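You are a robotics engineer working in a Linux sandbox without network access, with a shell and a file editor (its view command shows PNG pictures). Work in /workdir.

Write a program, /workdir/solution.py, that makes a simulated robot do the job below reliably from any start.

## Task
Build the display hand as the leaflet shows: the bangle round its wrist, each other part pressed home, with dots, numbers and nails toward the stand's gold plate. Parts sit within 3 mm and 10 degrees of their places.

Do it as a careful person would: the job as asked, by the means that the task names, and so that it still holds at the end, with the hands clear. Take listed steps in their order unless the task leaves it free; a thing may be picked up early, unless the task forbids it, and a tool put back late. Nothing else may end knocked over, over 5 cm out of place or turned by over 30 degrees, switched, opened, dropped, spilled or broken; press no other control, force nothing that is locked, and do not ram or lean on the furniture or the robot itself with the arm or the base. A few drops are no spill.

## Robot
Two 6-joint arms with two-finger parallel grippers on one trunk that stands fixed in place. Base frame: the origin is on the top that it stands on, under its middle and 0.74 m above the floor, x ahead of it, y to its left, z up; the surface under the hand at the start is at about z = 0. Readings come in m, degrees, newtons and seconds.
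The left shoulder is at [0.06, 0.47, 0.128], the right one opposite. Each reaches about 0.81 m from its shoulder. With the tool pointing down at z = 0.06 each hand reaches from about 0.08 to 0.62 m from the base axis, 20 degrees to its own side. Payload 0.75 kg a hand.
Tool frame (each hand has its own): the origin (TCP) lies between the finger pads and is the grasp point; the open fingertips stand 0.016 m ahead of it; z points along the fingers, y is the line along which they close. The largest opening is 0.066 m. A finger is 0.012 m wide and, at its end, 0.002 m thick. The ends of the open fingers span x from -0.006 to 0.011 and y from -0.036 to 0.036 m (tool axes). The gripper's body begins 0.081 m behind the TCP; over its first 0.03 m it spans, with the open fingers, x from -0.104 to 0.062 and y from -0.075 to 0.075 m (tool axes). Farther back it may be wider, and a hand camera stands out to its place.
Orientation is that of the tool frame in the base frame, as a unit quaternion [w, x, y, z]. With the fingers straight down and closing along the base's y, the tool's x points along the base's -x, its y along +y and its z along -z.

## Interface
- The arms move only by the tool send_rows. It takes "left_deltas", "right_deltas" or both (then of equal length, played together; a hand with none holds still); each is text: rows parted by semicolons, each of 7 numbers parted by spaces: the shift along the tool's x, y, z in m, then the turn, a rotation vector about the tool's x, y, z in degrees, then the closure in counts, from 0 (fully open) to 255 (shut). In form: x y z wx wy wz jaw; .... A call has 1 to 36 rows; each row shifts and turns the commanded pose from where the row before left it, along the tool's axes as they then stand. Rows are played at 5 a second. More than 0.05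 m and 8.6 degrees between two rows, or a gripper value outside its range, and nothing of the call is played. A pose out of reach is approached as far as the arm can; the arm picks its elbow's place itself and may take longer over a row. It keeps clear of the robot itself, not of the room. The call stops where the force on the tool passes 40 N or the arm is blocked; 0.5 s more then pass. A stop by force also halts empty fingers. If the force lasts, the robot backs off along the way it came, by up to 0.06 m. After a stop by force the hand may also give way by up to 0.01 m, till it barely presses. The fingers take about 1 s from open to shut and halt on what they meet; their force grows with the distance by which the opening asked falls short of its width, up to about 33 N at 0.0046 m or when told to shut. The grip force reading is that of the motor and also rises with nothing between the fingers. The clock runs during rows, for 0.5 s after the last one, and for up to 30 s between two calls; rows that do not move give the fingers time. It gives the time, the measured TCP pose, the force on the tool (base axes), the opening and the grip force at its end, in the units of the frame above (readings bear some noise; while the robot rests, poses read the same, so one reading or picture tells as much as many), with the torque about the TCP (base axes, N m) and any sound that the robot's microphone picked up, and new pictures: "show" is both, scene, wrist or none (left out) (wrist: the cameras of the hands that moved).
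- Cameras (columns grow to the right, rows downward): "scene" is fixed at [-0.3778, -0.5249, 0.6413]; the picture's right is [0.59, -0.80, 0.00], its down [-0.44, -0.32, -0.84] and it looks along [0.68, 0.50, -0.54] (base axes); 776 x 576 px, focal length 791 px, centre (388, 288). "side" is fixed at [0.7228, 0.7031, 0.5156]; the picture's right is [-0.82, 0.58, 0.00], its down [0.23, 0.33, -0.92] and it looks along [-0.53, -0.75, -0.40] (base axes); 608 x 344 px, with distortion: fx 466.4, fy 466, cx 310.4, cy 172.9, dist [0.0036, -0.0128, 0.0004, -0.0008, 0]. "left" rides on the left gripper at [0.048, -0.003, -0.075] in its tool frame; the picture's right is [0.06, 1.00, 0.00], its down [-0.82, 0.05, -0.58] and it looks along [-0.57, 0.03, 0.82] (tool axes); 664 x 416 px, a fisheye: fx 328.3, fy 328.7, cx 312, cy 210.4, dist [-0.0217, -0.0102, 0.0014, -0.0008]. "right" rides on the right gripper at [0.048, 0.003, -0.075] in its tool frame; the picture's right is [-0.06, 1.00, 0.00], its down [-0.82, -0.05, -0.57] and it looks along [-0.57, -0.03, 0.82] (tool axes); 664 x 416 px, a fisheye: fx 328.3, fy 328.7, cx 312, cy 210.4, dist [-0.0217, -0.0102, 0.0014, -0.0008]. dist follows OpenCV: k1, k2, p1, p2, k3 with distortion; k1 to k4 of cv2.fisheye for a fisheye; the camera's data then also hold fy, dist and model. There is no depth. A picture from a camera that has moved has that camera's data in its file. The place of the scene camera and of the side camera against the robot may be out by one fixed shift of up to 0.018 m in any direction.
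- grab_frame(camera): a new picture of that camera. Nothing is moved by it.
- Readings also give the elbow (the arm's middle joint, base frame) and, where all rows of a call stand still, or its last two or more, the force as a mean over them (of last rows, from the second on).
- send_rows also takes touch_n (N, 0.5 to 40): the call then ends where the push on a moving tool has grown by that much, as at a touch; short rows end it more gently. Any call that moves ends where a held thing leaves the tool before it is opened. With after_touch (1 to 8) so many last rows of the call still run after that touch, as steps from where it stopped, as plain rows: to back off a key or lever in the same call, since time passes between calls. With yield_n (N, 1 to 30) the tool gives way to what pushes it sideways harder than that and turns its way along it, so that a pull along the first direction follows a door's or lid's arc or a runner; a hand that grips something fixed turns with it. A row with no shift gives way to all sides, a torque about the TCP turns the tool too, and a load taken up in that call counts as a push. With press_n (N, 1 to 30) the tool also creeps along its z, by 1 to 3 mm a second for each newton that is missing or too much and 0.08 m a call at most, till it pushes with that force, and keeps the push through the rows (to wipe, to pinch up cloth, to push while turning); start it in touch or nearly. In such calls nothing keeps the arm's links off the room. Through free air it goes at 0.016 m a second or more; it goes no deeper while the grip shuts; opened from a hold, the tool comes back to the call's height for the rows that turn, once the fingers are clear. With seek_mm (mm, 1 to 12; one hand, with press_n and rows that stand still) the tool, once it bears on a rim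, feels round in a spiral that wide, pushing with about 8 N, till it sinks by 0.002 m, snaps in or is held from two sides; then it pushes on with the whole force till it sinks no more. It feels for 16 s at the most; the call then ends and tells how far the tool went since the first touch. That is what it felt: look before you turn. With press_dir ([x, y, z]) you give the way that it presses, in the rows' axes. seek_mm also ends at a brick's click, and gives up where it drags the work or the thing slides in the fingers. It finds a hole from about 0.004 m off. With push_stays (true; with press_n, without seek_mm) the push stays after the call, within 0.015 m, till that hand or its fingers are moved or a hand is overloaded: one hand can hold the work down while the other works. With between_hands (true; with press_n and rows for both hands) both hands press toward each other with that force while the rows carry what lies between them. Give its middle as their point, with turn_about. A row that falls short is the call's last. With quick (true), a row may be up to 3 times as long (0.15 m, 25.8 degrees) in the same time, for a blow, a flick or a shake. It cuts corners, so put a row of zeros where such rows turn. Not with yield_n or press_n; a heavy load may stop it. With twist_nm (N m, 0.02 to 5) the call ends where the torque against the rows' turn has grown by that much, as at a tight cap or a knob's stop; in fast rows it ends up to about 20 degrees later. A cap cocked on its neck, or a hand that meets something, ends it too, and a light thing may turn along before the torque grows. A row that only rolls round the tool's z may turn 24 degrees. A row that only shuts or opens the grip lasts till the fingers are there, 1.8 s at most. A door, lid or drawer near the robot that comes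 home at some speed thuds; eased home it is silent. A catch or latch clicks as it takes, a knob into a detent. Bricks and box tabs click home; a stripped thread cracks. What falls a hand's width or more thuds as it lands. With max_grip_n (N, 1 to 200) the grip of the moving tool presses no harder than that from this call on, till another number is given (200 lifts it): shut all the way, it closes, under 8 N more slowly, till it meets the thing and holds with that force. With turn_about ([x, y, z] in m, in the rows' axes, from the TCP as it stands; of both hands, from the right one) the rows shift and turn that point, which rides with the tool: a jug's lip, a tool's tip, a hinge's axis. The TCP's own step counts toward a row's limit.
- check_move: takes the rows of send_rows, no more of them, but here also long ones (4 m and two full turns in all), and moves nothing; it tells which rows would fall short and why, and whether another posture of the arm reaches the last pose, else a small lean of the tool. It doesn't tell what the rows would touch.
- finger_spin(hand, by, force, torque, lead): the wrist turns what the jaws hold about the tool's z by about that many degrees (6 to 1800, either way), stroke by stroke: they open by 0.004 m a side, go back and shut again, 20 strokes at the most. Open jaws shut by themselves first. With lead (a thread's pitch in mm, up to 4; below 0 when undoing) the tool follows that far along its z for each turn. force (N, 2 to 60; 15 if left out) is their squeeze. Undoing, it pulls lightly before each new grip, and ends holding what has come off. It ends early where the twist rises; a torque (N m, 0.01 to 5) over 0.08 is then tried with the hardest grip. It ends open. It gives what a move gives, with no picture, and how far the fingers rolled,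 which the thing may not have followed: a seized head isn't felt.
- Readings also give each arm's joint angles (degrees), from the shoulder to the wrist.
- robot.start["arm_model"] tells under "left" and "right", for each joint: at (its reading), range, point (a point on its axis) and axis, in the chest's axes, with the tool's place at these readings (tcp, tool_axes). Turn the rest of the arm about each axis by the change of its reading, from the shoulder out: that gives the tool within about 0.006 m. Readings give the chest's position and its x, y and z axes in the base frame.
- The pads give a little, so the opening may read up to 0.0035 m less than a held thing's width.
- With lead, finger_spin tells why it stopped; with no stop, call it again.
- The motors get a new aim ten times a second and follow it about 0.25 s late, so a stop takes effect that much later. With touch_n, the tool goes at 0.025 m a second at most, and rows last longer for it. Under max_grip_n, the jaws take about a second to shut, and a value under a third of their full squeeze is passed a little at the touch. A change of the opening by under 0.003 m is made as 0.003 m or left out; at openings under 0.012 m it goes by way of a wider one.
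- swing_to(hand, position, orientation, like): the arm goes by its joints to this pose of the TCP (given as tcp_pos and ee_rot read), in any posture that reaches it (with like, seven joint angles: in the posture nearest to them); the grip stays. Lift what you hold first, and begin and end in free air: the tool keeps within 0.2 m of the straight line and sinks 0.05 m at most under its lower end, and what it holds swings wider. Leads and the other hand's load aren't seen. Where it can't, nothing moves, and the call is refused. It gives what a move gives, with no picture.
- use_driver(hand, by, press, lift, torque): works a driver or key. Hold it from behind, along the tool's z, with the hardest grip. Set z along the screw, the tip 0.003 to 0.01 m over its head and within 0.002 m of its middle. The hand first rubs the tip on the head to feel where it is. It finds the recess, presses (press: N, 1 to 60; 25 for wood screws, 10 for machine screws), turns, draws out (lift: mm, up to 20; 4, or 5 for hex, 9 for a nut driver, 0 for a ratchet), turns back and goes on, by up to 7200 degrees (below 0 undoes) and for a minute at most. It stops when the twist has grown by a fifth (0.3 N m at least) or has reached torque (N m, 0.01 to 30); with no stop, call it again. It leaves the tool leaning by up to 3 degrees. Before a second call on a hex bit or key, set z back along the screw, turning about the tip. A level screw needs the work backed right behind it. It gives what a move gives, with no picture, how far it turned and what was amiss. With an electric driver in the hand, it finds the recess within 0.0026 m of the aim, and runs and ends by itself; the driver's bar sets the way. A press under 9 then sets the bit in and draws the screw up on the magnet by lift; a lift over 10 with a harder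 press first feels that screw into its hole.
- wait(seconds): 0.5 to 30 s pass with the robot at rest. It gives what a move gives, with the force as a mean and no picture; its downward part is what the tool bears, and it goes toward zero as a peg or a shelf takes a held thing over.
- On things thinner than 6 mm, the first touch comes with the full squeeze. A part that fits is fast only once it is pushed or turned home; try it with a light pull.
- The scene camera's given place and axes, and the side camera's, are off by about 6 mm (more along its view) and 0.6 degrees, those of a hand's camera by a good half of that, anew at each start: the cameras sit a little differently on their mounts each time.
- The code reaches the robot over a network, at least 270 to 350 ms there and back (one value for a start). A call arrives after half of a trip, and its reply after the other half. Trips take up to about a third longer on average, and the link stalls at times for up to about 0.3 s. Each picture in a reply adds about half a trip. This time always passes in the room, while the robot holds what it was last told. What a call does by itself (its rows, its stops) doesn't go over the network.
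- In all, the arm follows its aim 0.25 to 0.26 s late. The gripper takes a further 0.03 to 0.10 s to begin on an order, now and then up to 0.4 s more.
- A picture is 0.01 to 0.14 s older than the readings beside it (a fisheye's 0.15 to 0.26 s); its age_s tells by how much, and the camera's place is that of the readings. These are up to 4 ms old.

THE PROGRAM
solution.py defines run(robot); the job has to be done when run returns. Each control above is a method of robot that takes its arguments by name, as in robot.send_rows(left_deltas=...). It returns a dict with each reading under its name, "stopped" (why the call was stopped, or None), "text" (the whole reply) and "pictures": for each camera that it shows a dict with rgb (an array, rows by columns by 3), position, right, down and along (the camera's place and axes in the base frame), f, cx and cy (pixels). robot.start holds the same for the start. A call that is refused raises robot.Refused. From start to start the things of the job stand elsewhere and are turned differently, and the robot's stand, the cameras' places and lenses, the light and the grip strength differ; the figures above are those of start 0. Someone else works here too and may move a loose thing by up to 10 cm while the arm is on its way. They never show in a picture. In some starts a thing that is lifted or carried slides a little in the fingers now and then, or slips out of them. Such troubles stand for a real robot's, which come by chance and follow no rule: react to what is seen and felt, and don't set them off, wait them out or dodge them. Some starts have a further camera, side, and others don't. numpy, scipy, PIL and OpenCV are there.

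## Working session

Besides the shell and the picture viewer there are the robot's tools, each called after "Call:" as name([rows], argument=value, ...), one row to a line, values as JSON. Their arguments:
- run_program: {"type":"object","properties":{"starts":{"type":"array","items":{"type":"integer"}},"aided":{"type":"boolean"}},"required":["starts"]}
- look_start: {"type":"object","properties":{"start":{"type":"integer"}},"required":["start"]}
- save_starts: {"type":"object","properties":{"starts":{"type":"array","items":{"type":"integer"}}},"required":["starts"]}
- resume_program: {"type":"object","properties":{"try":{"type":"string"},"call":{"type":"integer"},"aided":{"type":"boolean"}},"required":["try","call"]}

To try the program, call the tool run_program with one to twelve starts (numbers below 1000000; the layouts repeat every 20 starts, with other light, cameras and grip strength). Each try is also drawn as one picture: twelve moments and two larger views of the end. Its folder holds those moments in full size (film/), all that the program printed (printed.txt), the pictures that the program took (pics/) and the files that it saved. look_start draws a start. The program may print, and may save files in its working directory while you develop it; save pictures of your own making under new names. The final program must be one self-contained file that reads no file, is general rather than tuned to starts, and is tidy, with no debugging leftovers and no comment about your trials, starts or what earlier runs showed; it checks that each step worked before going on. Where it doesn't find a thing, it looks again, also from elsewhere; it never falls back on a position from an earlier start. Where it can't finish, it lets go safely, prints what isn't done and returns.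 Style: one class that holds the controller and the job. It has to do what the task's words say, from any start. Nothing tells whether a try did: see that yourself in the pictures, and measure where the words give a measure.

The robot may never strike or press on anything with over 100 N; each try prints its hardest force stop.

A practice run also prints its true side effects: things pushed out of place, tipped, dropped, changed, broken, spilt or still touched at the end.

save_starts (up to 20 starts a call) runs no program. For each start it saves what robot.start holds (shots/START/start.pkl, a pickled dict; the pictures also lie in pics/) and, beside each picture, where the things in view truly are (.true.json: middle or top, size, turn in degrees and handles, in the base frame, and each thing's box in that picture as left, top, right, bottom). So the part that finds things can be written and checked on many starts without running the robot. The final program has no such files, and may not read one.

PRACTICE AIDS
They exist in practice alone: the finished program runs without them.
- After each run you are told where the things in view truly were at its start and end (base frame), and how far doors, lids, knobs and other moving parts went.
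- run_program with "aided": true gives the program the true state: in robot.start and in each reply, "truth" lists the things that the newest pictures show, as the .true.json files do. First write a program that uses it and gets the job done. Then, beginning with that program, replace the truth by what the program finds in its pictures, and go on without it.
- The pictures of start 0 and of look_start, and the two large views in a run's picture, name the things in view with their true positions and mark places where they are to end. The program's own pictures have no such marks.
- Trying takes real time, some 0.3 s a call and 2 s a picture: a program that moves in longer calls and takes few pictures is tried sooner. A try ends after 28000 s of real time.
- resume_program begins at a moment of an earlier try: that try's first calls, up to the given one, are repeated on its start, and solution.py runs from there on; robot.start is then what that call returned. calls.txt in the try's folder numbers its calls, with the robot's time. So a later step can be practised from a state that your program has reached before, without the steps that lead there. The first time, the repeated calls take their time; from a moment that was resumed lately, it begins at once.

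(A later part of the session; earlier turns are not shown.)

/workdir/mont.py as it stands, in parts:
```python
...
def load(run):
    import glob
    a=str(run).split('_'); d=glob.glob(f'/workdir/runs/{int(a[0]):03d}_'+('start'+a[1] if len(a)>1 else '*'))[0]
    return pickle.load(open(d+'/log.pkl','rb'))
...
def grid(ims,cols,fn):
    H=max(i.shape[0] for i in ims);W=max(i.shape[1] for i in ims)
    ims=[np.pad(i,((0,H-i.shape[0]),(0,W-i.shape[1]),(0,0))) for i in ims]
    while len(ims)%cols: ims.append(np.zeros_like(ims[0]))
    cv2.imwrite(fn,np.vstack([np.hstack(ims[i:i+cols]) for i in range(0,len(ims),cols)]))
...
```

Call:
run_program(starts=[3,5], aided=true)

```text
start 3: the program ran to its end; ended at 657 s after 376 calls; force stops 0; side effects: none; picture: runs/007_start3/film.png
truly, at the start (base frame, m): hand stand middle [0.206, -0.018, 0.017], turned 3.0 degrees; jade bangle middle [0.213, 0.292, 0.01], turned -86.0 degrees; wrist piece middle [0.22, 0.193, 0.032], turned -86.0 degrees; palm piece middle [0.321, 0.251, 0.046], turned -86.0 degrees; thumb piece middle [0.324, -0.287, 0.031], turned -91.0 degrees; index finger piece middle [0.325, -0.176, 0.038], turned -91.0 degrees; middle finger piece middle [0.324, -0.324, 0.044], turned -91.0 degrees; ring finger piece middle [0.325, -0.213, 0.041], turned -91.0 degrees; little finger piece middle [0.324, -0.25, 0.033], turned -91.0 degrees; red nail tip middle [0.234, -0.213, 0.021], turned -91.0 degrees; pink nail tip middle [0.233, -0.324, 0.021], turned -91.0 degrees; gold nail tip middle [0.234, -0.176, 0.021], turned -91.0 degrees; purple nail tip middle [0.234, -0.25, 0.021], turned -91.0 degrees; teal nail tip middle [0.233, -0.287, 0.021], turned -91.0 degrees;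 white finger tray middle [0.274, -0.25, 0.009], turned -91.0 degrees; grey hand part tray middle [0.261, 0.248, 0.006], turned -86.0 degrees
truly, at the end (base frame, m): hand stand middle [0.206, -0.018, 0.017], turned 3.0 degrees; jade bangle middle [0.207, -0.017, 0.024], turned 7.0 degrees; wrist piece middle [0.206, -0.017, 0.046], turned 4.0 degrees; palm piece middle [0.194, -0.017, 0.1], turned 3.0 degrees; thumb piece middle [0.15, -0.02, 0.118], turned 3.0 degrees; index finger piece middle [0.175, -0.019, 0.163], turned 3.0 degrees; middle finger piece middle [0.196, -0.017, 0.17], turned 4.0 degrees; ring finger piece middle [0.216, -0.016, 0.166], turned 4.0 degrees; little finger piece middle [0.237, -0.015, 0.158], turned 4.0 degrees; red nail tip middle [0.15, -0.02, 0.152], turned 4.0 degrees; pink nail tip middle [0.175, -0.019, 0.204], turned 3.0 degrees; gold nail tip middle [0.196, -0.017, 0.217], turned 3.0 degrees; purple nail tip middle [0.216, -0.016, 0.21], turned 3.0 degrees; teal nail tip middle [0.237, -0.016, 0.194], turned 3.0 degrees; white finger tray middle [0.275, -0.251, 0.009], turned -90.0 degrees; grey hand part tray middle [0.261, 0.248, 0.006], turned -86.0 degrees
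0.68/25/0.5 litN 0.64/49/0.1 rinN 0.66/28/0.5
[348 603] seated ring nail [ 0.   0.2  0.  -0.1 -0.  -0.4]
[348 603] TRUTH ring nail [-1.5  2.7 -1.5 -0.4 -0.7  0.8] tilt 3 stand [0.206, -0.018, 0.017] 3.0
[348 603] ===== middle nail
[348 603] plan middle nail cost 0.82 spin 0.0 z [ 0.  0. -1.] y [0. 1. 0.] q [ 71.6  25.5  52.1   1.5 104.5  66.5]
[350] look midN 0.78/46/0.5
[352 615]   settle right jaws [-0.9 -0.7 -0.3] [-0.  -0.2 -0.2] F [0.1 0.2 2.2]
[353 616]   settle right jaws [ 0.3  0.1 -0.6] [0.  0.  0.1] F [-2.1 -2.5  1.3]
[354 618] gripped 15.1 want 14.7 F [-4.4 -4.5  0.1] [ 0.8  0.2  0.2 -0.   0.2 -0. ]
[355 620] lifted 15.1 F [ 0.5  0.5 -4. ]
[357] look sta 0.92/134/0.8 ban 0.80/94/0.4 pal 0.63/145/0.3 ind 0.29/23/0.1 mid 0.66/54/0.2 thuN 0.49/20/0.3 indN 0.47/41/0.3 midN 0.55/47/0.8
[359 630]   settle middle nail [ 0.8  0.4 -0.5] [-0.2  0.1  0.1] F [ 4.6 12.3  5.2]
[360] look sta 0.92/136/0.3 ban 0.79/92/0.3 pal 0.62/148/0.2 ind 0.33/29/0.1 mid 0.56/35/0.0 thuN 0.53/21/0.2 litN 0.72/25/0.0 indN 0.31/56/0.8 rinN 0.63/32/0.6 midN 0.61/46/0.2
[361 632]   settle middle nail [ 0.5  0.2 -0.1] [ 0.1 -0.  -0.2] F [ 4.3 13.5  4.8]
[362 633]   settle middle nail [-0.5 -0.2  3.5] [ 0.3 -0.1  0. ] F [-0.3 -1.7 -3.9]
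[363 635]   settle middle nail [ 1.9 -0.7 -2.7] [-0.1 -0.1  0.1] F [-0.2  2.8  5.3]
[364 636]   settle middle nail [ 0.1 -0.1 -2.1] [-0.6  0.2 -0.1] F [-2.8 -9.7 -5.9]
[365 637]   settle middle nail [-0.7  0.5  1.6] [ 0.1 -0.   0.2] F [ 4.3 10.4  2.9]
[366 639]   press to 4.0 with 0 True [-0.6  0.1  7.3  0.5 -0.1  0.1] F [ 3.4 12.4  5.8] w 14.8 
[367 641]   press to 1.3 with 0 True [-0.8  0.2  5.6  0.5 -0.3 -0.2] F [0.4 3.  7.6] w 14.8 
[368 642]   press to -0.4 with 0 True [-0.7  0.   1.1  0.4 -0.1 -0. ] F [0.  2.1 7.5] w 14.8 
[369 644]   press to -0.5 with 8 True [-0.7  0.2  0.1  0.1 -0.  -0. ] F [-3.5 -7.8  5.8] w 14.8 ['heard: snap']
[370 645]   press to -0.5 with 16 True [-0.8  0.2  0.1  0.1 -0.  -0. ] F [ 0.2  2.  20.5] w 14.8 
[371 646]   press to -0.5 with 24 True [-0.3  0.2 -0.5 -0.  -0.1  0.1] F [-0.3  1.1 24.9] w 14.8 
[372 648]   press to -0.5 with 0 True [-0.2 -0.  -0.5  0.1 -0.   0.1] F [-1.2 -3.8  5.5] w 14.8 
[375] look sta 0.92/131/0.3 ban 0.80/95/0.2 pal 0.57/152/0.3 ind 0.27/25/0.0 mid 0.48/26/0.1 thuN 0.57/16/0.2 litN 0.76/22/0.1 indN 0.32/41/0.1 rinN 0.66/40/0.3 midN 0.35/53/0.5
[375 651] seated middle nail [0. 0. 0. 0. 0. 0.]
[375 651] TRUTH middle nail [-1.1  3.  -1.3 -0.5 -0.9  0.1] tilt 3 stand [0.206, -0.018, 0.017] 3.0

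start 5: the program ran to its end; ended at 81 s after 42 calls; force stops 0; side effects: none; picture: runs/007_start5/film.png
truly, at the start (base frame, m): hand stand middle [0.255, -0.001, 0.017], turned 79.0 degrees; jade bangle middle [0.265, 0.304, 0.01], turned -86.0 degrees; wrist piece middle [0.272, 0.205, 0.032], turned -86.0 degrees; palm piece middle [0.373, 0.264, 0.046], turned -86.0 degrees; thumb piece middle [0.357, -0.291, 0.031], turned -95.0 degrees; index finger piece middle [0.366, -0.18, 0.038], turned -95.0 degrees; middle finger piece middle [0.354, -0.328, 0.044], turned -95.0 degrees; ring finger piece middle [0.363, -0.217, 0.041], turned -95.0 degrees; little finger piece middle [0.36, -0.254, 0.033], turned -95.0 degrees; red nail tip middle [0.272, -0.21, 0.021], turned -95.0 degrees; pink nail tip middle [0.263, -0.32, 0.021], turned -95.0 degrees; gold nail tip middle [0.275, -0.173, 0.021], turned -95.0 degrees; purple nail tip middle [0.269, -0.247, 0.021], turned -95.0 degrees; teal nail tip middle [0.266, -0.284, 0.021], turned -95.0 degrees; white finger tray middle [0.31, -0.25, 0.009], turned -95.0 degrees; grey hand part tray middle [0.313, 0.26, 0.006], turned -86.0 degrees
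truly, at the end (base frame, m): hand stand middle [0.254, -0.001, 0.017], turned 79.0 degrees; jade bangle middle [0.278, 0.221, 0.01], turned -95.0 degrees; wrist piece middle [0.254, -0.001, 0.046], turned 79.0 degrees; palm piece middle [0.376, 0.263, 0.046], turned -86.0 degrees; thumb piece middle [0.357, -0.291, 0.031], turned -95.0 degrees; index finger piece middle [0.366, -0.18, 0.038], turned -95.0 degrees; middle finger piece middle [0.354, -0.328, 0.044], turned -95.0 degrees; ring finger piece middle [0.363, -0.217, 0.041], turned -95.0 degrees; little finger piece middle [0.36, -0.254, 0.033], turned -95.0 degrees; red nail tip middle [0.272, -0.21, 0.021], turned -95.0 degrees; pink nail tip middle [0.263, -0.32, 0.021], turned -95.0 degrees; gold nail tip middle [0.275, -0.173, 0.021], turned -95.0 degrees; purple nail tip middle [0.269, -0.247, 0.021], turned -95.0 degrees; teal nail tip middle [0.266, -0.284, 0.021], turned -95.0 degrees; grey hand part tray middle [0.317, 0.259, 0.006], turned -86.0 degrees; white finger tray middle [0.31, -0.25, 0.009], turned -95.0 degrees
 [ 0.2 -1.7 -1.9]
[20] look sta 0.97/189/0.1 wri 0.80/190/0.1
[21 47]   settle wrist [-0.6 -0.5 -1.3] [ 0.  0. -0.] F [-0.3 -1.2  2.5]
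[22 48]   settle wrist [1.1 0.  0.1] [-0.1  0.1 -0.1] F [ 0.9 -0.5 -4.5]
[23 49]   settle wrist [ 0.3 -0.7  0.9] [-0.1  0.1 -0.1] F [ 0.4 -1.5 -3.8]
[24 51]   settle wrist [ 0.1 -0.8  1.3] [0.  0.2 0.3] F [ 2.8 -5.7 -1.7]
[25 52]   settle wrist [-1.   0.1 -1.6] [ 0.1  0.1 -0.2] F [ 0.1 -1.7  2.6]
[26 53]   press to 12.0 with 0 True [ 0.   0.1 12.9  0.   0.  -0. ] F [-0.2 -1.5  3.3] w 10.7 
[27 55]   press to 6.9 with 0 True [ 0.1 -0.   7.9 -0.1  0.1 -0.1] F [-0.1 -0.9  2.9] w 10.7 
[28 57]   press to 1.9 with 0 True [-0.1  0.1  3.1 -0.1  0.1 -0.1] F [ 0.2 -1.2  1.9] w 10.7 
[29 58]   press to -0.5 with 8 True [-0.1  0.4  1.5 -0.1 -0.2 -0.1] F [-0.6 -2.2 13.8] w 10.7 
[30 60]   press to -0.5 with 16 True [-0.  -0.3  0.5 -0.6 -0.4 -0.4] F [ 0.8 -5.7 19.6] w 10.7 ['heard: snap']
[31 61]   press to -0.5 with 24 True [ 0.2 -0.6  0.4 -1.  -0.5 -0.6] F [ 0.5 -7.2 28.1] w 10.7 
[32 62]   press to 0.4 with 0 True [-0.4 -0.2  0.4 -0.2  0.  -0.4] F [-3.1  7.3 -1.2] w 10.7 
[35] look sta 0.98/198/0.6 wri 0.82/229/0.8
[35 65] seated wrist [ 0.2 -0.1  0.7  0.1 -0.6  0. ]
[35 65] TRUTH wrist [ 0.  -0.9 -0.   0.   0.   0. ] tilt 0 stand [0.254, -0.001, 0.017] 79.0
[35 65] ===== bangle
[35 65] plan bangle cost 6.51 spin 3.141592653589793 z [-0.3 -0.3 -0.9] y [-0.  -0.9  0.3] q [ 74.8  13.9 100.9 -14.2  41.3 -24.2]
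[37] look ban 0.78/312/0.7 pal 0.82/168/0.7
[39 75]   settle left jaws [ 0.  -0.1  0.2] [ 0.2 -0.1 -0.2] F [ 0.3 -0.2  3.1]
[40 76] gripped 7.8 want 8.7 F [ 0.9 -0.8  5. ] [ 0.3  0.5 -0.1 -0.1 -0.2 -0.1]
[41 78] lifted 7.8 F [ 0.2  0.3 -6.3]
Traceback (most recent call last):
  File "/workdir/dbg.py", line 68, in dev_run
    try: b.aid(); b.build()
                  ~~~~~~~^^
  File "/workdir/prog.py", line 1096, in build
    self.fit("left", name)
    ~~~~~~~~^^^^^^^^^^^^^^
  File "/workdir/dbg.py", line 61, in fit
    s.note('=====',name); super().fit(hand,name)
                          ~~~~~~~~~~~^^^^^^^^^^^
  File "/workdir/prog.py", line 1077, in fit
    self.bring(hand, name)
    ~~~~~~~~~~^^^^^^^^^^^^
  File "/workdir/prog.py", line 1027, in bring
    self.travel(hand, self.pose(part.host) @ entry @ self.pose(jaws, name))
    ~~~~~~~~~~~^^^^^^^^^^^^^^^^^^^^^^^^^^^^^^^^^^^^^^^^^^^^^^^^^^^^^^^^^^^^
  File "/workdir/prog.py", line 929, in travel
    raise Setback("the hand met something")
prog.Setback: the hand met something
```

```bash
cd /workdir && grep -v "^\[.*settle" runs/007_start3/printed.txt | cut -c1-190 | head -120; python3 - <<'E'
import pickle
L=pickle.load(open('/workdir/runs/007_start5/log.pkl','rb'))
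print(L[-1][2]['text'][-600:]); print(L[-1][1])
print(L[-2][2]['left_tcp_pos'],L[-1][2]['left_tcp_pos'],L[-1][2]['left_width'])
E
```

```text
[5] look sta 0.96/143/15.6 wri 0.92/134/1.4 ban 0.94/86/1.3 pal 0.80/204/0.2
[7] look sta 0.96/172/2.1 wri 0.92/85/0.3 pal 0.85/205/0.2 thu 0.77/24/2.5 lit 0.61/23/1.2 ind 0.82/32/0.4 rin 0.78/33/0.3 mid 0.71/27/0.4 midN 0.91/27/0.8
[7 13] ===== wrist
[7 13] plan wrist cost 2.19 spin 0.0 z [ 0.2  0.  -1. ] y [0. 1. 0.] q [ 76.9  32.4  68.6 -11.   79.3  83.2]
[9] look wri 0.88/218/0.3 pal 0.77/195/0.3
[12 22] gripped 10.8 want 12.3 F [ 0.5 -1.1  3.3] [ 0.  -0.6  0.6  0.1 -0.1  0.3]
[13 24] lifted 10.8 F [-0.7 -0.6 -5.3]
[15] look sta 0.78/169/0.9 wri 0.72/187/0.9
[18] look sta 0.74/173/0.1 wri 0.74/188/0.1
[23 41]   press to 12.0 with 0 True [-0.1 -0.5 15.  -0.1 -0.3 -0. ] F [ 0.2 -0.7  8.8] w 10.8 
[24 42]   press to 9.0 with 0 True [-0.9 -0.2  8.5 -0.  -0.  -0.3] F [0.8 0.4 2.2] w 10.8 
[25 44]   press to 2.5 with 0 True [-0.7 -0.4  2.5 -0.1 -0.   0.1] F [ 0.3 -0.2  3.1] w 10.8 
[26 46]   press to -0.5 with 8 True [-0.7 -0.   1.4 -0.2  0.9  0.6] F [ 0.7 -1.8 17. ] w 10.8 
[27 47]   press to -0.5 with 16 True [-0.6  0.3  0.5 -0.5  1.4  0.7] F [ 2.   2.9 25.1] w 10.8 ['heard: snap']
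[28 48]   press to -0.5 with 24 True [-1.6  0.1  0.3 -0.7  2.7  1.2] F [ 3.5  2.2 30.2] w 10.8 
[29 50]   press to 0.3 with 0 True [0.2 0.5 0.1 0.  0.1 0.3] F [-1.3  7.3  0.3] w 10.8 
[32] look sta 0.78/185/0.2 wri 0.82/216/0.9
[32 53] seated wrist [-0.3  0.1  0.4 -0.   0.8  0.8]
[32 53] TRUTH wrist [ 0.1  0.  -0.  -0.  -0.   1. ] tilt 0 stand [0.206, -0.018, 0.017] 3.0
[32 53] ===== bangle
[32 53] plan bangle cost 2.88 spin 0.0 z [ 0.2 -0.3 -0.9] y [ 0.   0.9 -0.3] q [ 74.4  13.6 100.8  -9.2  46.2  85.1]
[34] look ban 0.92/265/1.0 pal 0.79/63/0.1
[37 67] gripped 7.6 want 8.7 F [-2.2  2.1  3.6] [-0.7  1.1 -1.   0.  -0.5 -0.5]
[38 70] lifted 7.6 F [ 0.5 -0.4 -5.5]
[40] look sta 0.78/151/0.5 wri 0.66/197/0.4 ban 0.33/226/3.8
[44] look sta 0.78/152/0.1 wri 0.62/188/0.3 ban 0.31/226/3.9
[51] look sta 0.76/127/0.4 wri 0.56/161/0.2 ban 0.31/226/3.3
[57 100]   press to 25.0 with 0 True [ 0.3  1.6 23.8  0.1 -0.1 -0. ] F [ 0.3 -0.5  2.7] w 7.6 
[58 102]   press to 12.0 with 0 True [ 0.2  1.7 10.7  0.3 -0.1 -0.1] F [ 0.4 -1.   2.5] w 7.6 
[59 104]   press to 5.0 with 0 True [-0.8  1.7  3.1  0.3  0.1 -0.1] F [0.  0.7 1.9] w 7.6 
[60 105]   press to 1.0 with 0 True [-0.4  0.9  0.5  0.2  0.1 -0. ] F [-1.2  1.2  7.6] w 7.6 
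[63] look sta 0.97/153/0.2 wri 0.65/170/0.1 ban 0.67/178/1.6
[63 110] seated bangle [ 0.9 -0.9 -0.9 -2.1  0.1  0.1]
[63 110] TRUTH bangle [ 1.1 -0.  -0.  -0.  -0.   4. ] tilt 0 stand [0.206, -0.018, 0.017] 3.0
[63 110] ===== palm
[63 110] plan palm cost 0.98 spin 0.0 z [ 0.  0. -1.] y [0. 1. 0.] q [72.4 33.1 53.9 -0.3 94.9 76.6]
[65] look pal 0.70/366/0.5
[68 122] gripped 23.0 want 24.0 F [ 1.2 -1.3  2.6] [ 0.4  0.3  0.7 -0.1 -0.1 -0. ]
[69 124] lifted 23.0 F [ 0.3 -0.4 -5.7]
[71] look sta 0.96/142/0.3 ban 0.78/66/0.3 pal 0.63/405/1.2
[77] look sta 0.97/145/0.3 ban 0.78/78/0.4 pal 0.63/408/0.1
[79 141]   press to 12.0 with 0 True [ 0.4  0.  11.7 -0.1 -0.1  0.4] F [  4.8 -13.3   1.6] w 23.0 
[80 143]   press to 5.7 with 0 True [ 0.3 -0.6  6.9 -0.2 -0.1  0.3] F [ 1.9 -0.9  3. ] w 23.0 
[81 145]   press to 0.9 with 0 True [-0.  -0.2  1.5 -0.1  0.   0.3] F [ 0.8 -2.1  4.3] w 23.0 
[82 146]   press to -0.5 with 8 True [-0.5 -0.5  0.9 -0.1 -0.2  0.1] F [ 1.4 -5.  17.7] w 23.0 
[83 147]   press to -0.5 with 16 True [-0.4 -0.3  0.  -0.2 -0.4 -0. ] F [-1.5 -1.7 23.9] w 23.0 ['heard: snap']
[84 148]   press to -0.5 with 24 True [-0.5 -0.4  0.1 -0.1 -0.4 -0. ] F [-5.1  9.  22.8] w 23.0 
[85 150]   press to 0.1 with 0 True [-1.1 -0.6  0.  -0.2  0.  -0. ] F [-0.6  2.7 -1.5] w 23.0 
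[88] look sta 0.95/154/0.4 ban 0.88/102/1.0 pal 0.60/453/0.4
[88 153] seated palm [-0.  -0.2 -0.1 -0.  -0.6  0.1]
[88 153] TRUTH palm [-0.4  0.5 -0.6  0.1 -0.9  0.3] tilt 0 stand [0.206, -0.018, 0.017] 3.0
[91] look sta 0.89/156/15.4 wri 0.40/63/0.3 ban 0.86/88/0.9 pal 0.70/137/0.2 thu 0.88/36/2.2 lit 0.79/37/0.5 ind 0.84/45/0.5 rin 0.83/48/0.3 mid 0.79/52/0.9 thuN 0.64/36/0.4 litN 0.76/25/0.8
[93] look sta 0.87/159/1.1 wri 0.15/62/0.2 ban 0.73/106/0.6 pal 0.70/221/0.4 thu 0.81/36/0.8 lit 0.77/35/0.1 ind 0.86/43/0.3 rin 0.87/46/0.3 thuN 0.81/37/0.3 midN 0.93/37/0.3
[93 163] ===== thumb
[93 163] plan thumb cost 0.81 spin 0.0 z [ 0.  0. -1.] y [0. 1. 0.] q [77.1 20.9 74.3  1.1 86.8 72. ]
[95] look thu 0.84/79/1.6 lit 0.82/79/0.9 mid 0.75/107/0.2 thuN 0.75/18/0.7 litN 0.92/49/0.8 indN 0.86/19/0.2 rinN 0.89/51/0.6
[98 177] gripped 17.3 want 17.44 F [1.7 1.4 2.7] [-0.2 -0.4  0.8  0.   0.   0.3]
[99 179] lifted 17.3 F [-0.2  0.5 -5. ]
[101] look sta 0.77/137/0.9 ban 0.79/64/0.3 pal 0.62/230/0.7 thu 0.52/76/1.3
[105] look sta 0.82/134/0.3 ban 0.68/45/0.5 pal 0.65/313/0.3 thu 0.40/71/0.5
[111 200]   press to 7.0 with 0 True [ 0.   0.6 11.3  0.2  0.2  0.1] F [ 0.4  2.4 11.1] w 17.3 
[112 202]   press to 5.3 with 0 True [ 0.1  0.6 11.3  0.4 -0.2 -0. ] F [ 1.5  1.6 14.2] w 17.3 
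[113 203]   press to 5.3 with 0 True [ 0.2  0.6 11.3  0.4 -0.2 -0. ] F [-0.6 -0.7 11.2] w 17.3 
[114 205]   press to 5.3 with 8 True [ 0.1  0.5 11.3  0.6 -0.2 -0. ] F [ 0.8  3.2 19.7] w 17.3 
[115 207]   press to 5.3 with 16 True [-0.8 -1.   1.2 -0.4  0.2 -0. ] F [ 0.   2.8 16.5] w 17.3 ['heard: snap']
[116 208]   press to -0.5 with 24 True [-0.8 -0.9  1.1  0.   0.1 -0. ] F [ 1.3 11.4 21.8] w 17.3 
[117 209]   press to -0.5 with 30 True [-0.8 -0.7  1.   0.1 -0.   0.1] F [-2.4 -1.6 31.3] w 17.3 
[118 210]   press to -0.5 with 30 True [-0.9 -0.6  0.9  0.1 -0.   0.2] F [-1.9 -0.8 30.9] w 17.3 
[119 212]   press to 0.9 with 0 True [-0.9 -0.5  1.  -0.2  0.2  0.1] F [-1.7 -4.9  2.9] w 17.3 
[122] look sta 0.83/136/0.5 wri 0.48/14/0.1 ban 0.66/66/0.4 pal 0.62/349/0.1 thu 0.41/85/1.2
[122 216] seated thumb [0. 0. 0. 0. 0. 0.]
[122 216] TRUTH thumb [-0.4  0.  -0.2 -0.1 -0.4  0.1] tilt 0 stand [0.206, -0.018, 0.017] 3.0
[122 216] ===== little
[122 216] plan little cost 0.67 spin 0.0 z [ 0.  0. -1.] y [-0.9  0.5  0. ] q [67.4 28.2 54.7  1.4 98.9  2.4]
[124] look lit 0.84/59/0.4 ind 0.83/78/0.3 rin 0.84/80/0.3 litN 0.96/25/0.5 indN 0.96/43/0.1
[127 226] gripped 12.6 want 13.32 F [0.7 0.1 1.6] [-0.1  0.2 -0.4 -0.2 -0.1 -0.1]
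[128 228] lifted 12.6 F [-0.8 -0.4 -4.1]
[130] look sta 0.90/102/1.1 wri 0.57/34/0.5 ban 0.85/73/0.2 pal 0.67/268/0.3 thu 0.77/35/1.3 lit 0.62/58/1.3
[134] look sta 0.96/74/0.5 wri 0.64/37/0.5 ban 0.73/56/0.2 pal 0.65/278/0.2 thu 0.76/33/0.1 lit 0.55/58/0.2
[140 249]   press to 7.0 with 0 True [-0.9  0.2  6.9  0.1  0.1  0.3] F [0.  2.6 4.4] w 12.6 
[141 250]   press to 0.9 with 0 True [-0.7  0.3  1.8  0.1  0.1  0.2] F [-0.6  0.6  3.4] w 12.6 
[142 252]   press to -0.5 with 0 True [-0.6  0.7  1.5  0.3  0.1  0.2] F [ 1.3  4.3 11.2] w 12.6 
[143 253]   press to -0.5 with 8 True [-0.5  0.7  1.3  0.2  0.   0.1] F [ 0.1  0.3 15.7] w 12.6 
[144 254]   press to -0.5 with 16 True [-0.7  0.3  0.3  0.1 -0.   0.1] F [-0.5  2.6 24.2] w 12.6 ['heard: snap']
[145 256]   press to -0.5 with 24 True [-1.1 -0.3 -1.7 -0.2  0.2  0. ] F [-0.8  0.4 27.5] w 13.0 
[146 257]   press to -1.7 with 0 True [-1.3 -0.7 -1.7 -0.2  0.2  0. ] F [-0.6  0.4 -2.4] w 13.0 
[149] look sta 0.93/92/0.2 wri 0.56/34/0.4 ban 0.86/71/0.5 pal 0.65/242/0.3 thu 0.77/32/0.2 lit 0.42/61/0.4
[149 260] seated little [0. 0. 0. 0. 0. 0.]
[149 260] TRUTH little [-1.   0.7  0.4  0.  -0.4  1.1] tilt 0 stand [0.206, -0.018, 0.017] 3.0
[149 260] ===== index
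[149 260] plan index cost 0.63 spin 0.0 z [ 0.  0. -1.] y [-1.   0.3  0. ] q [74.5 23.1 61.   1.2 97.9 -5.7]
[151] look ind 0.83/70/0.5 rin 0.95/42/0.1 mid 0.87/38/0.1 litN 0.96/38/0.1 rinN 0.95/18/0.2
[154 272] gripped 14.0 want 15.24 F [2.  1.4 3.8] [-0.1 -0.3  0.3 -0.1  0.1 -0.4]
[155 274] lifted 14.0 F [ 0.   0.7 -3.5]
[157] look sta 0.88/145/0.3 wri 0.47/35/0.3 ban 0.87/76/0.2 pal 0.73/248/0.5 thu 0.54/59/0.5 lit 0.66/60/0.1 ind 0.66/62/1.0
[160] look sta 0.90/142/0.4 wri 0.60/22/0.2 ban 0.87/73/0.1 pal 0.70/248/0.2 thu 0.49/65/0.2 lit 0.68/46/0.2 ind 0.47/65/0.2
[164 289]   press to 7.0 with 0 True [-0.2 -0.1  6.6  0.   0.   0.2] F [ 2.2 11.4  3.5] w 14.0 
[165 291]   press to 0.6 with 0 True [-0.4 -0.2  2.   0.1  0.1  0.2] F [ 2.4 11.3  3.4] w 14.0 
[166 292]   press to -0.5 with 0 True [-0.4  0.1  1.8  0.2 -0.1 -0.1] F [-0.1  2.2  7.7] w 14.0 
[167 293]   press to -0.5 with 8 True [-0.6 -0.1  1.6  0.1 -0.1 -0.1] F [-1.  -0.6 13.1] w 14.0 
[168 295]   press to -0.5 with 16 True [-0.6  0.2  1.5  0.2 -0.  -0.1] F [ 0.6  2.1 21.9] w 14.0 
[169 296]   press to -0.5 with 24 True [-0.3 -0.4  0.4  0.2  0.3 -0.1] F [ 1.   4.3 31.9] w 14.0 ['heard: snap']
[170 297]   press to 0.4 with 0 True [-0.1 -0.6  0.5  0.   0.2 -0.1] F [-1.  -6.5 -1.4] w 14.0 
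[173] look sta 0.88/150/0.1 wri 0.53/28/0.3 ban 0.87/74/0.1 pal 0.67/235/0.2 thu 0.54/56/0.3 lit 0.74/51/0.1 ind 0.39/76/1.1
[173 300] seated index [0. 0. 0. 0. 0. 0.]
[173 300] TRUTH index [-0.2  0.2 -0.1 -0.1 -0.4  1.2] tilt 0 stand [0.206, -0.018, 0.017] 3.0
[173 300] ===== ring
[173 300] plan ring cost 0.65 spin 0.0 z [ 0.  0. -1.] y [-0.9  0.5  0. ] q [ 69.9  26.7  54.1   0.9 101.2   4.9]
[175] look rin 0.85/71/0.2 litN 0.97/36/0.1 indN 0.93/37/0.1 rinN 0.93/20/0.1
[181 317] gripped 13.7 want 14.62 F [0.5 1.8 2.6] [-0.1  0.3  1.  -0.1  0.1  0.3]
[182 319] lifted 13.7 F [ 0.4 -0.3 -4.7]
[184] look sta 0.92/102/1.0 wri 0.56/19/0.3 ban 0.86/74/0.3 pal 0.63/192/0.2 thu 0.62/46/0.2 lit 0.48/39/0.2 ind 0.40/59/0.4 rin 0.53/68/0.8
[191] look sta 0.95/106/0.6 wri 0.65/22/0.3 ban 0.87/81/0.1 pal 0.58/218/0.1 thu 0.62/55/0.1 lit 0.60/24/0.2 ind 0.51/81/0.6 rin 0.54/69/0.3
[197 343]   press to 7.0 with 0 True [-0.8  0.6  7.4 -0.1  0.1 -0.1] F [ 3.9 12.7  4. ] w 13.7 
[198 345]   press to 1.4 with 0 True [-0.2  0.2  3.  -0.3  0.  -0.1] F [ 4.  12.8  3.6] w 13.7 
[199 346]   press to -0.5 with 0 True [-0.2  0.2  2.6  0.1 -0.2 -0.1] F [ 4.6 12.7  4.3] w 13.7 
[200 348]   press to -0.5 with 8 True [-0.4  0.7  1.   0.3 -0.1  0. ] F [ 1.7  6.1 17.5] w 13.7 ['heard: snap']
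[201 349]   press to -0.5 with 16 True [-0.3  0.5  1.   0.1 -0.   0.2] F [-3.4 -7.8 16. ] w 13.7 
[202 350]   press to -0.5 with 24 True [-0.2  0.1  0.4  0.1 -0.1  0. ] F [ 1.3  2.7 28.7] w 14.0 
[203 352]   press to 0.4 with 0 True [-0.2  0.   0.3  0.1  0.1  0. ] F [-4.7 -9.5 -3.9] w 14.0 
_elbow: [0.065, 0.46, 0.4339]
right_tcp_pos: [0.2504, -0.3117, 0.2202]
right_ee_rot: [0.004, -0.257, 0.966, -0.002]
right_wrist_force: [0.1, 0.1, -0.9]
right_torque: [0.13, -0.06, -0.04]
right_width: 0.0659
right_finger_force: 0.0
right_joint angles: [40.1, -21.2, 0.0, 113.0, -0.4, 88.0, 10.2]
right_elbow: [0.0191, -0.504, 0.429]
left joints allow a turn about the tool's z of: [150.0, -200.0]
chest position: [0.0, -0.0001, 0.128]
chest axes: [[1.0, 0.0, 0.0], [0.0, 1.0, 0.0], [0.0, 0.0, 1.0]]
stopped in row 7 (left hand): the held thing left the tool; the commanded pose is now the measured one
{'left_deltas': '-0.003718 0.001842 0.000760 0.101435 0.401941 0.197605 255; -0.014144 0.005390 -0.000830 0.277435 -0.304060 0.844982 255; -0.022743 0.007520 -0.001307 0.426046 -0.479202 1.317035 255; -0.029908 0.007920 -0.001686 0.528474 -0.616528 1.664203 255; -0.034891 0.006610 -0.001960 0.579657 -0.706321 1.858843 255; -0.037038 0.004083 -0.002122 0.581793 -0.741840 1.891372 255; -0.035972 0.001176 -0.002146 0.540928 -0.719089 1.769476 255; -0.031724 -0.001199 -0.001991 0.463721 -0.637509 1.514191 255; -0.024723 -0.002372 -0.001624 0.356163 -0.501317 1.154294 255; -0.015666 -0.002142 -0.001057 0.224483 -0.320444 0.721074 255; -0.005363 -0.000837 -0.000362 0.076730 -0.110225 0.245030 255; -0.007578 0.004033 0.007144 -0.231560 -0.504066 1.276206 255; -0.013319 0.007075 0.018297 0.010075 -0.002833 0.016390 255; -0.012281 0.006256 0.019583 0.011805 -0.003882 0.015402 255; -0.004762 0.002341 0.008464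 0.005393 -0.001917 0.006083 255; 0.000000 0.000000 0.000000 0.000000 0.000000 0.000000 255'}
[0.2284, 0.3021, 0.0483] [0.2348, 0.1536, 0.1119] 0.0
```

View /workdir/runs/007_start3/film.png

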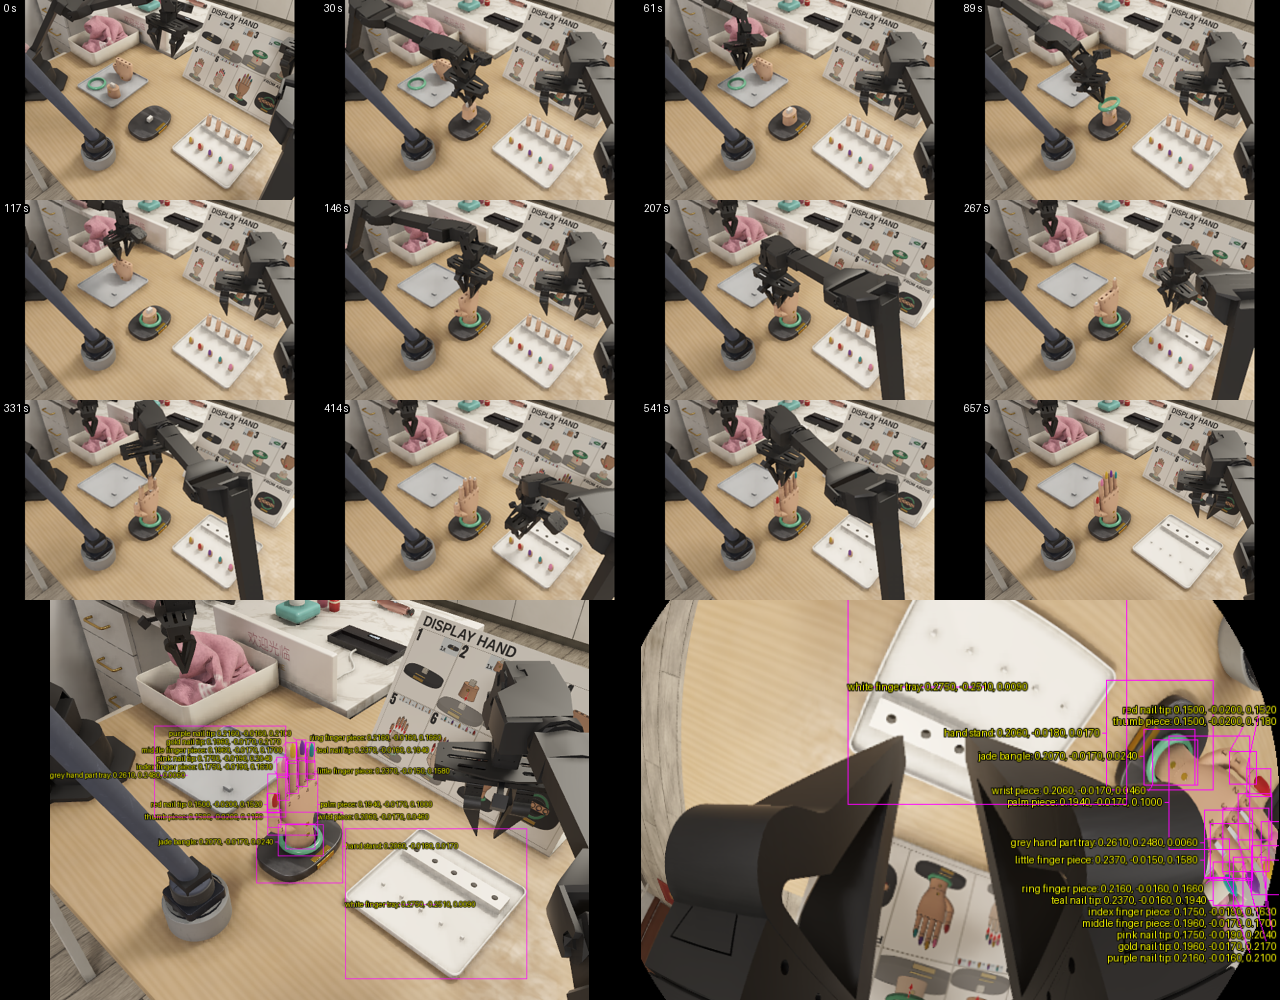

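```bash
cd /workdir && cat > om.py <<'E'
import sys,glob; from mont import *
a=sys.argv[1].split('_'); d=f'runs/{int(a[0]):03d}_start{a[1]}'
box=[int(v) for v in sys.argv[3].split(',')] if len(sys.argv)>3 else [170,0,470,260]
ims=[lab(cv2.imread(f'{d}/o{int(n):03d}.jpg')[2*box[1]:2*box[3],2*box[0]:2*box[2]],n) for n in sys.argv[2].split(',')]
grid(ims,3 if len(ims)>4 else 2,'v/m.png')
E
grep -v "^\[.*settle" runs/007_start3/printed.txt | cut -c1-170 | sed -n '138,215p' | grep -v "look\|lifted\|seated\|====="; python3 om.py 7_3 18,44,77,105,122,160,191,360,375
```

```text
[234 405] TRUTH middle [-0.2  1.6 -0.1 -0.2 -0.5  1.2] tilt 0 stand [0.206, -0.018, 0.017] 3.0
[234 405] plan thumb nail cost 0.82 spin 0.0 z [ 0.  0. -1.] y [0. 1. 0.] q [77.2 20.8 71.9  1.1 89.4 72.3]
[241 422] gripped 17.3 want 16.6 F [-0.2  0.9  4.3] [-0.1 -0.5  0.5  0.   0.  -0. ]
[252 443]   press to 4.0 with 0 True [-0.2 -0.4  6.3  0.5  0.   0. ] F [2.6 8.6 4.5] w 17.3 
[253 444]   press to 0.3 with 0 True [-0.2 -0.1  4.2  0.6 -0.1  0. ] F [-0.4  0.7  7.3] w 16.9 
[254 446]   press to -0.5 with 0 True [-0.2 -0.1  4.1  0.5 -0.1  0. ] F [-1.8 -8.   1.5] w 16.9 
[255 447]   press to -0.5 with 8 True [-0.2 -0.1 -0.4  0.  -0.2  0. ] F [-0.3 -1.5 14.1] w 16.9 ['heard: snap']
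[256 449]   press to -0.5 with 16 True [-0.3 -0.1 -0.4  0.   0.   0.1] F [-1.8 -4.1 15.8] w 16.9 
[257 450]   press to -0.5 with 24 True [-0.2 -0.1 -0.5 -0.2  0.   0.2] F [ 0.2 -1.2 22.6] w 16.9 
[258 451]   press to -0.5 with 0 True [ 0.  -0.1 -0.4  0.   0.   0. ] F [1.1 5.6 2. ] w 16.9 
[261 455] TRUTH thumb nail [-0.9  1.6 -3.1 -0.1 -0.4  1. ] tilt 4 stand [0.206, -0.018, 0.017] 3.0
[261 455] plan little nail cost 0.82 spin 0.0 z [ 0.  0. -1.] y [0. 1. 0.] q [ 67.1  28.6  51.6   1.4 101.9  62.6]
[266 468] gripped 13.0 want 12.66 F [0.5 0.3 4.6] [ 0.2 -0.1 -0.1 -0.3 -0.  -0.3]
[278 487]   press to 4.0 with 0 True [-0.3  0.4  5.2  0.2  0.1 -0.1] F [1.  5.3 9.8] w 12.6 
[279 489]   press to -0.5 with 0 True [-0.3 -0.   5.1  0.5 -0.2 -0. ] F [ 4.9 10.8  7.1] w 12.6 
[280 491]   press to -0.5 with 0 True [-0.1  0.1  4.1  0.4 -0.2  0.1] F [-3.4 -5.6  7.6] w 12.6 
[281 492]   press to -0.5 with 8 True [-0.3  0.   0.7  0.1  0.   0. ] F [ 1.3  3.1 17.2] w 12.6 ['heard: snap']
[282 493]   press to -0.5 with 16 True [-0.1  0.   0.6  0.1 -0.1 -0.1] F [-1.4 -1.7 22. ] w 12.6 
[283 495]   press to -0.5 with 24 True [ 0.3 -0.6 -8.1 -0.9  0.1  0. ] F [ 0.   3.4 23.9] w 12.2 
[284 496]   press to -8.1 with 0 True [ 0.1 -0.8 -8.  -0.1  0.   0. ] F [3.8 9.  3.2] w 12.2 
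[287 500] TRUTH little nail [-0.5  0.8 -0.5 -0.4 -0.6 -0.9] tilt 0 stand [0.206, -0.018, 0.017] 4.0
[287 500] plan index nail cost 0.83 spin 0.0 z [ 0.  0. -1.] y [0. 1. 0.] q [ 74.   22.8  58.9   1.5 100.3  69. ]
[292 514] gripped 14.8 want 14.44 F [ 0.3 -0.6  3.4] [-0.1 -0.4 -0.1 -0.2  0.1  0.1]
[308 539]   press to 4.0 with 0 True [-0.3  0.2  6.9  0.5 -0.1 -0. ] F [ 3.  10.8  5.1] w 14.8 
[309 541]   press to 0.9 with 0 True [-0.6  0.5  2.1  0.5 -0.1 -0.1] F [0.3 2.1 9.7] w 14.8 
[310 542]   press to -0.5 with 0 True [-0.6  0.5  2.   0.5 -0.1 -0.1] F [ 0.4 -0.3  7.4] w 14.8 
[311 544]   press to -0.5 with 8 True [-0.3  0.3  0.2  0.1  0.   0. ] F [-2.1 -3.9 10.7] w 14.8 ['heard: snap']
[312 545]   press to -0.5 with 16 True [-0.6 -0.1  0.1 -0.1 -0.1  0. ] F [-0.9  1.5 21.9] w 14.8 
[313 546]   press to -0.5 with 24 True [-0.5 -0.2 -8.6 -0.7  0.1 -0.1] F [-0.8  2.2 23.4] w 14.0 
[314 547]   press to -8.6 with 0 True [-0.2 -0.4 -8.5  0.2 -0.1 -0.1] F [ 2.8 12.5  3.6] w 14.0 
[317 552] TRUTH index nail [-2.   1.8 -1.5 -0.4 -0.8  0.5] tilt 0 stand [0.206, -0.018, 0.017] 3.0
[317 552] plan ring nail cost 0.82 spin 0.0 z [ 0.  0. -1.] y [0. 1. 0.] q [ 69.3  27.   51.1   1.5 103.9  65.2]
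[326 570] gripped 14.399999999999999 want 13.92 F [-1.3 -2.1  1.8] [-0.1  0.   0.7  0.1 -0.  -0.2]
[339 591]   press to 4.0 with 0 True [-0.   0.   7.   0.4 -0.2  0. ] F [ 5.1 11.6  5.5] w 14.4 
[340 592]   press to 1.0 with 0 True [ 0.5  1.1  2.9  0.2 -0.2 -0.1] F [ 2.2  5.4 12.8] w 14.0 
[341 594]   press to -0.5 with 0 True [-0.1  0.1  2.8  0.5 -0.2 -0.1] F [ 4.6 12.1  5.8] w 14.0 
[342 596]   press to -0.5 with 8 True [-0.2 -0.2 -1.  -0.1 -0.  -0.1] F [-1.3 -3.5 11.6] w 14.0 ['heard: snap']
[343 597]   press to -0.5 with 16 True [ 0.1  0.2 -1.  -0.1 -0.   0.1] F [-1.8 -6.  15.3] w 14.0 
[344 598]   press to -0.5 with 24 True [-0.1 -0.4 -1.   0.2 -0.2 -0.2] F [ 4.1 10.8 22.4] w 14.0 
[345 600]   press to -1.0 with 0 True [ 0.5  0.7 -1.3 -0.1  0.1 -0.2] F [-0.1 -0.1  5.3] w 14.0 
[348 603] TRUTH ring nail [-1.5  2.7 -1.5 -0.4 -0.7  0.8] tilt 3 stand [0.206, -0.018, 0.017] 3.0
[348 603] plan middle nail cost 0.82 spin 0.0 z [ 0.  0. -1.] y [0. 1. 0.] q [ 71.6  25.5  52.1   1.5 104.5  66.5]
[354 618] gripped 15.1 want 14.7 F [-4.4 -4.5  0.1] [ 0.8  0.2  0.2 -0.   0.2 -0. ]
```

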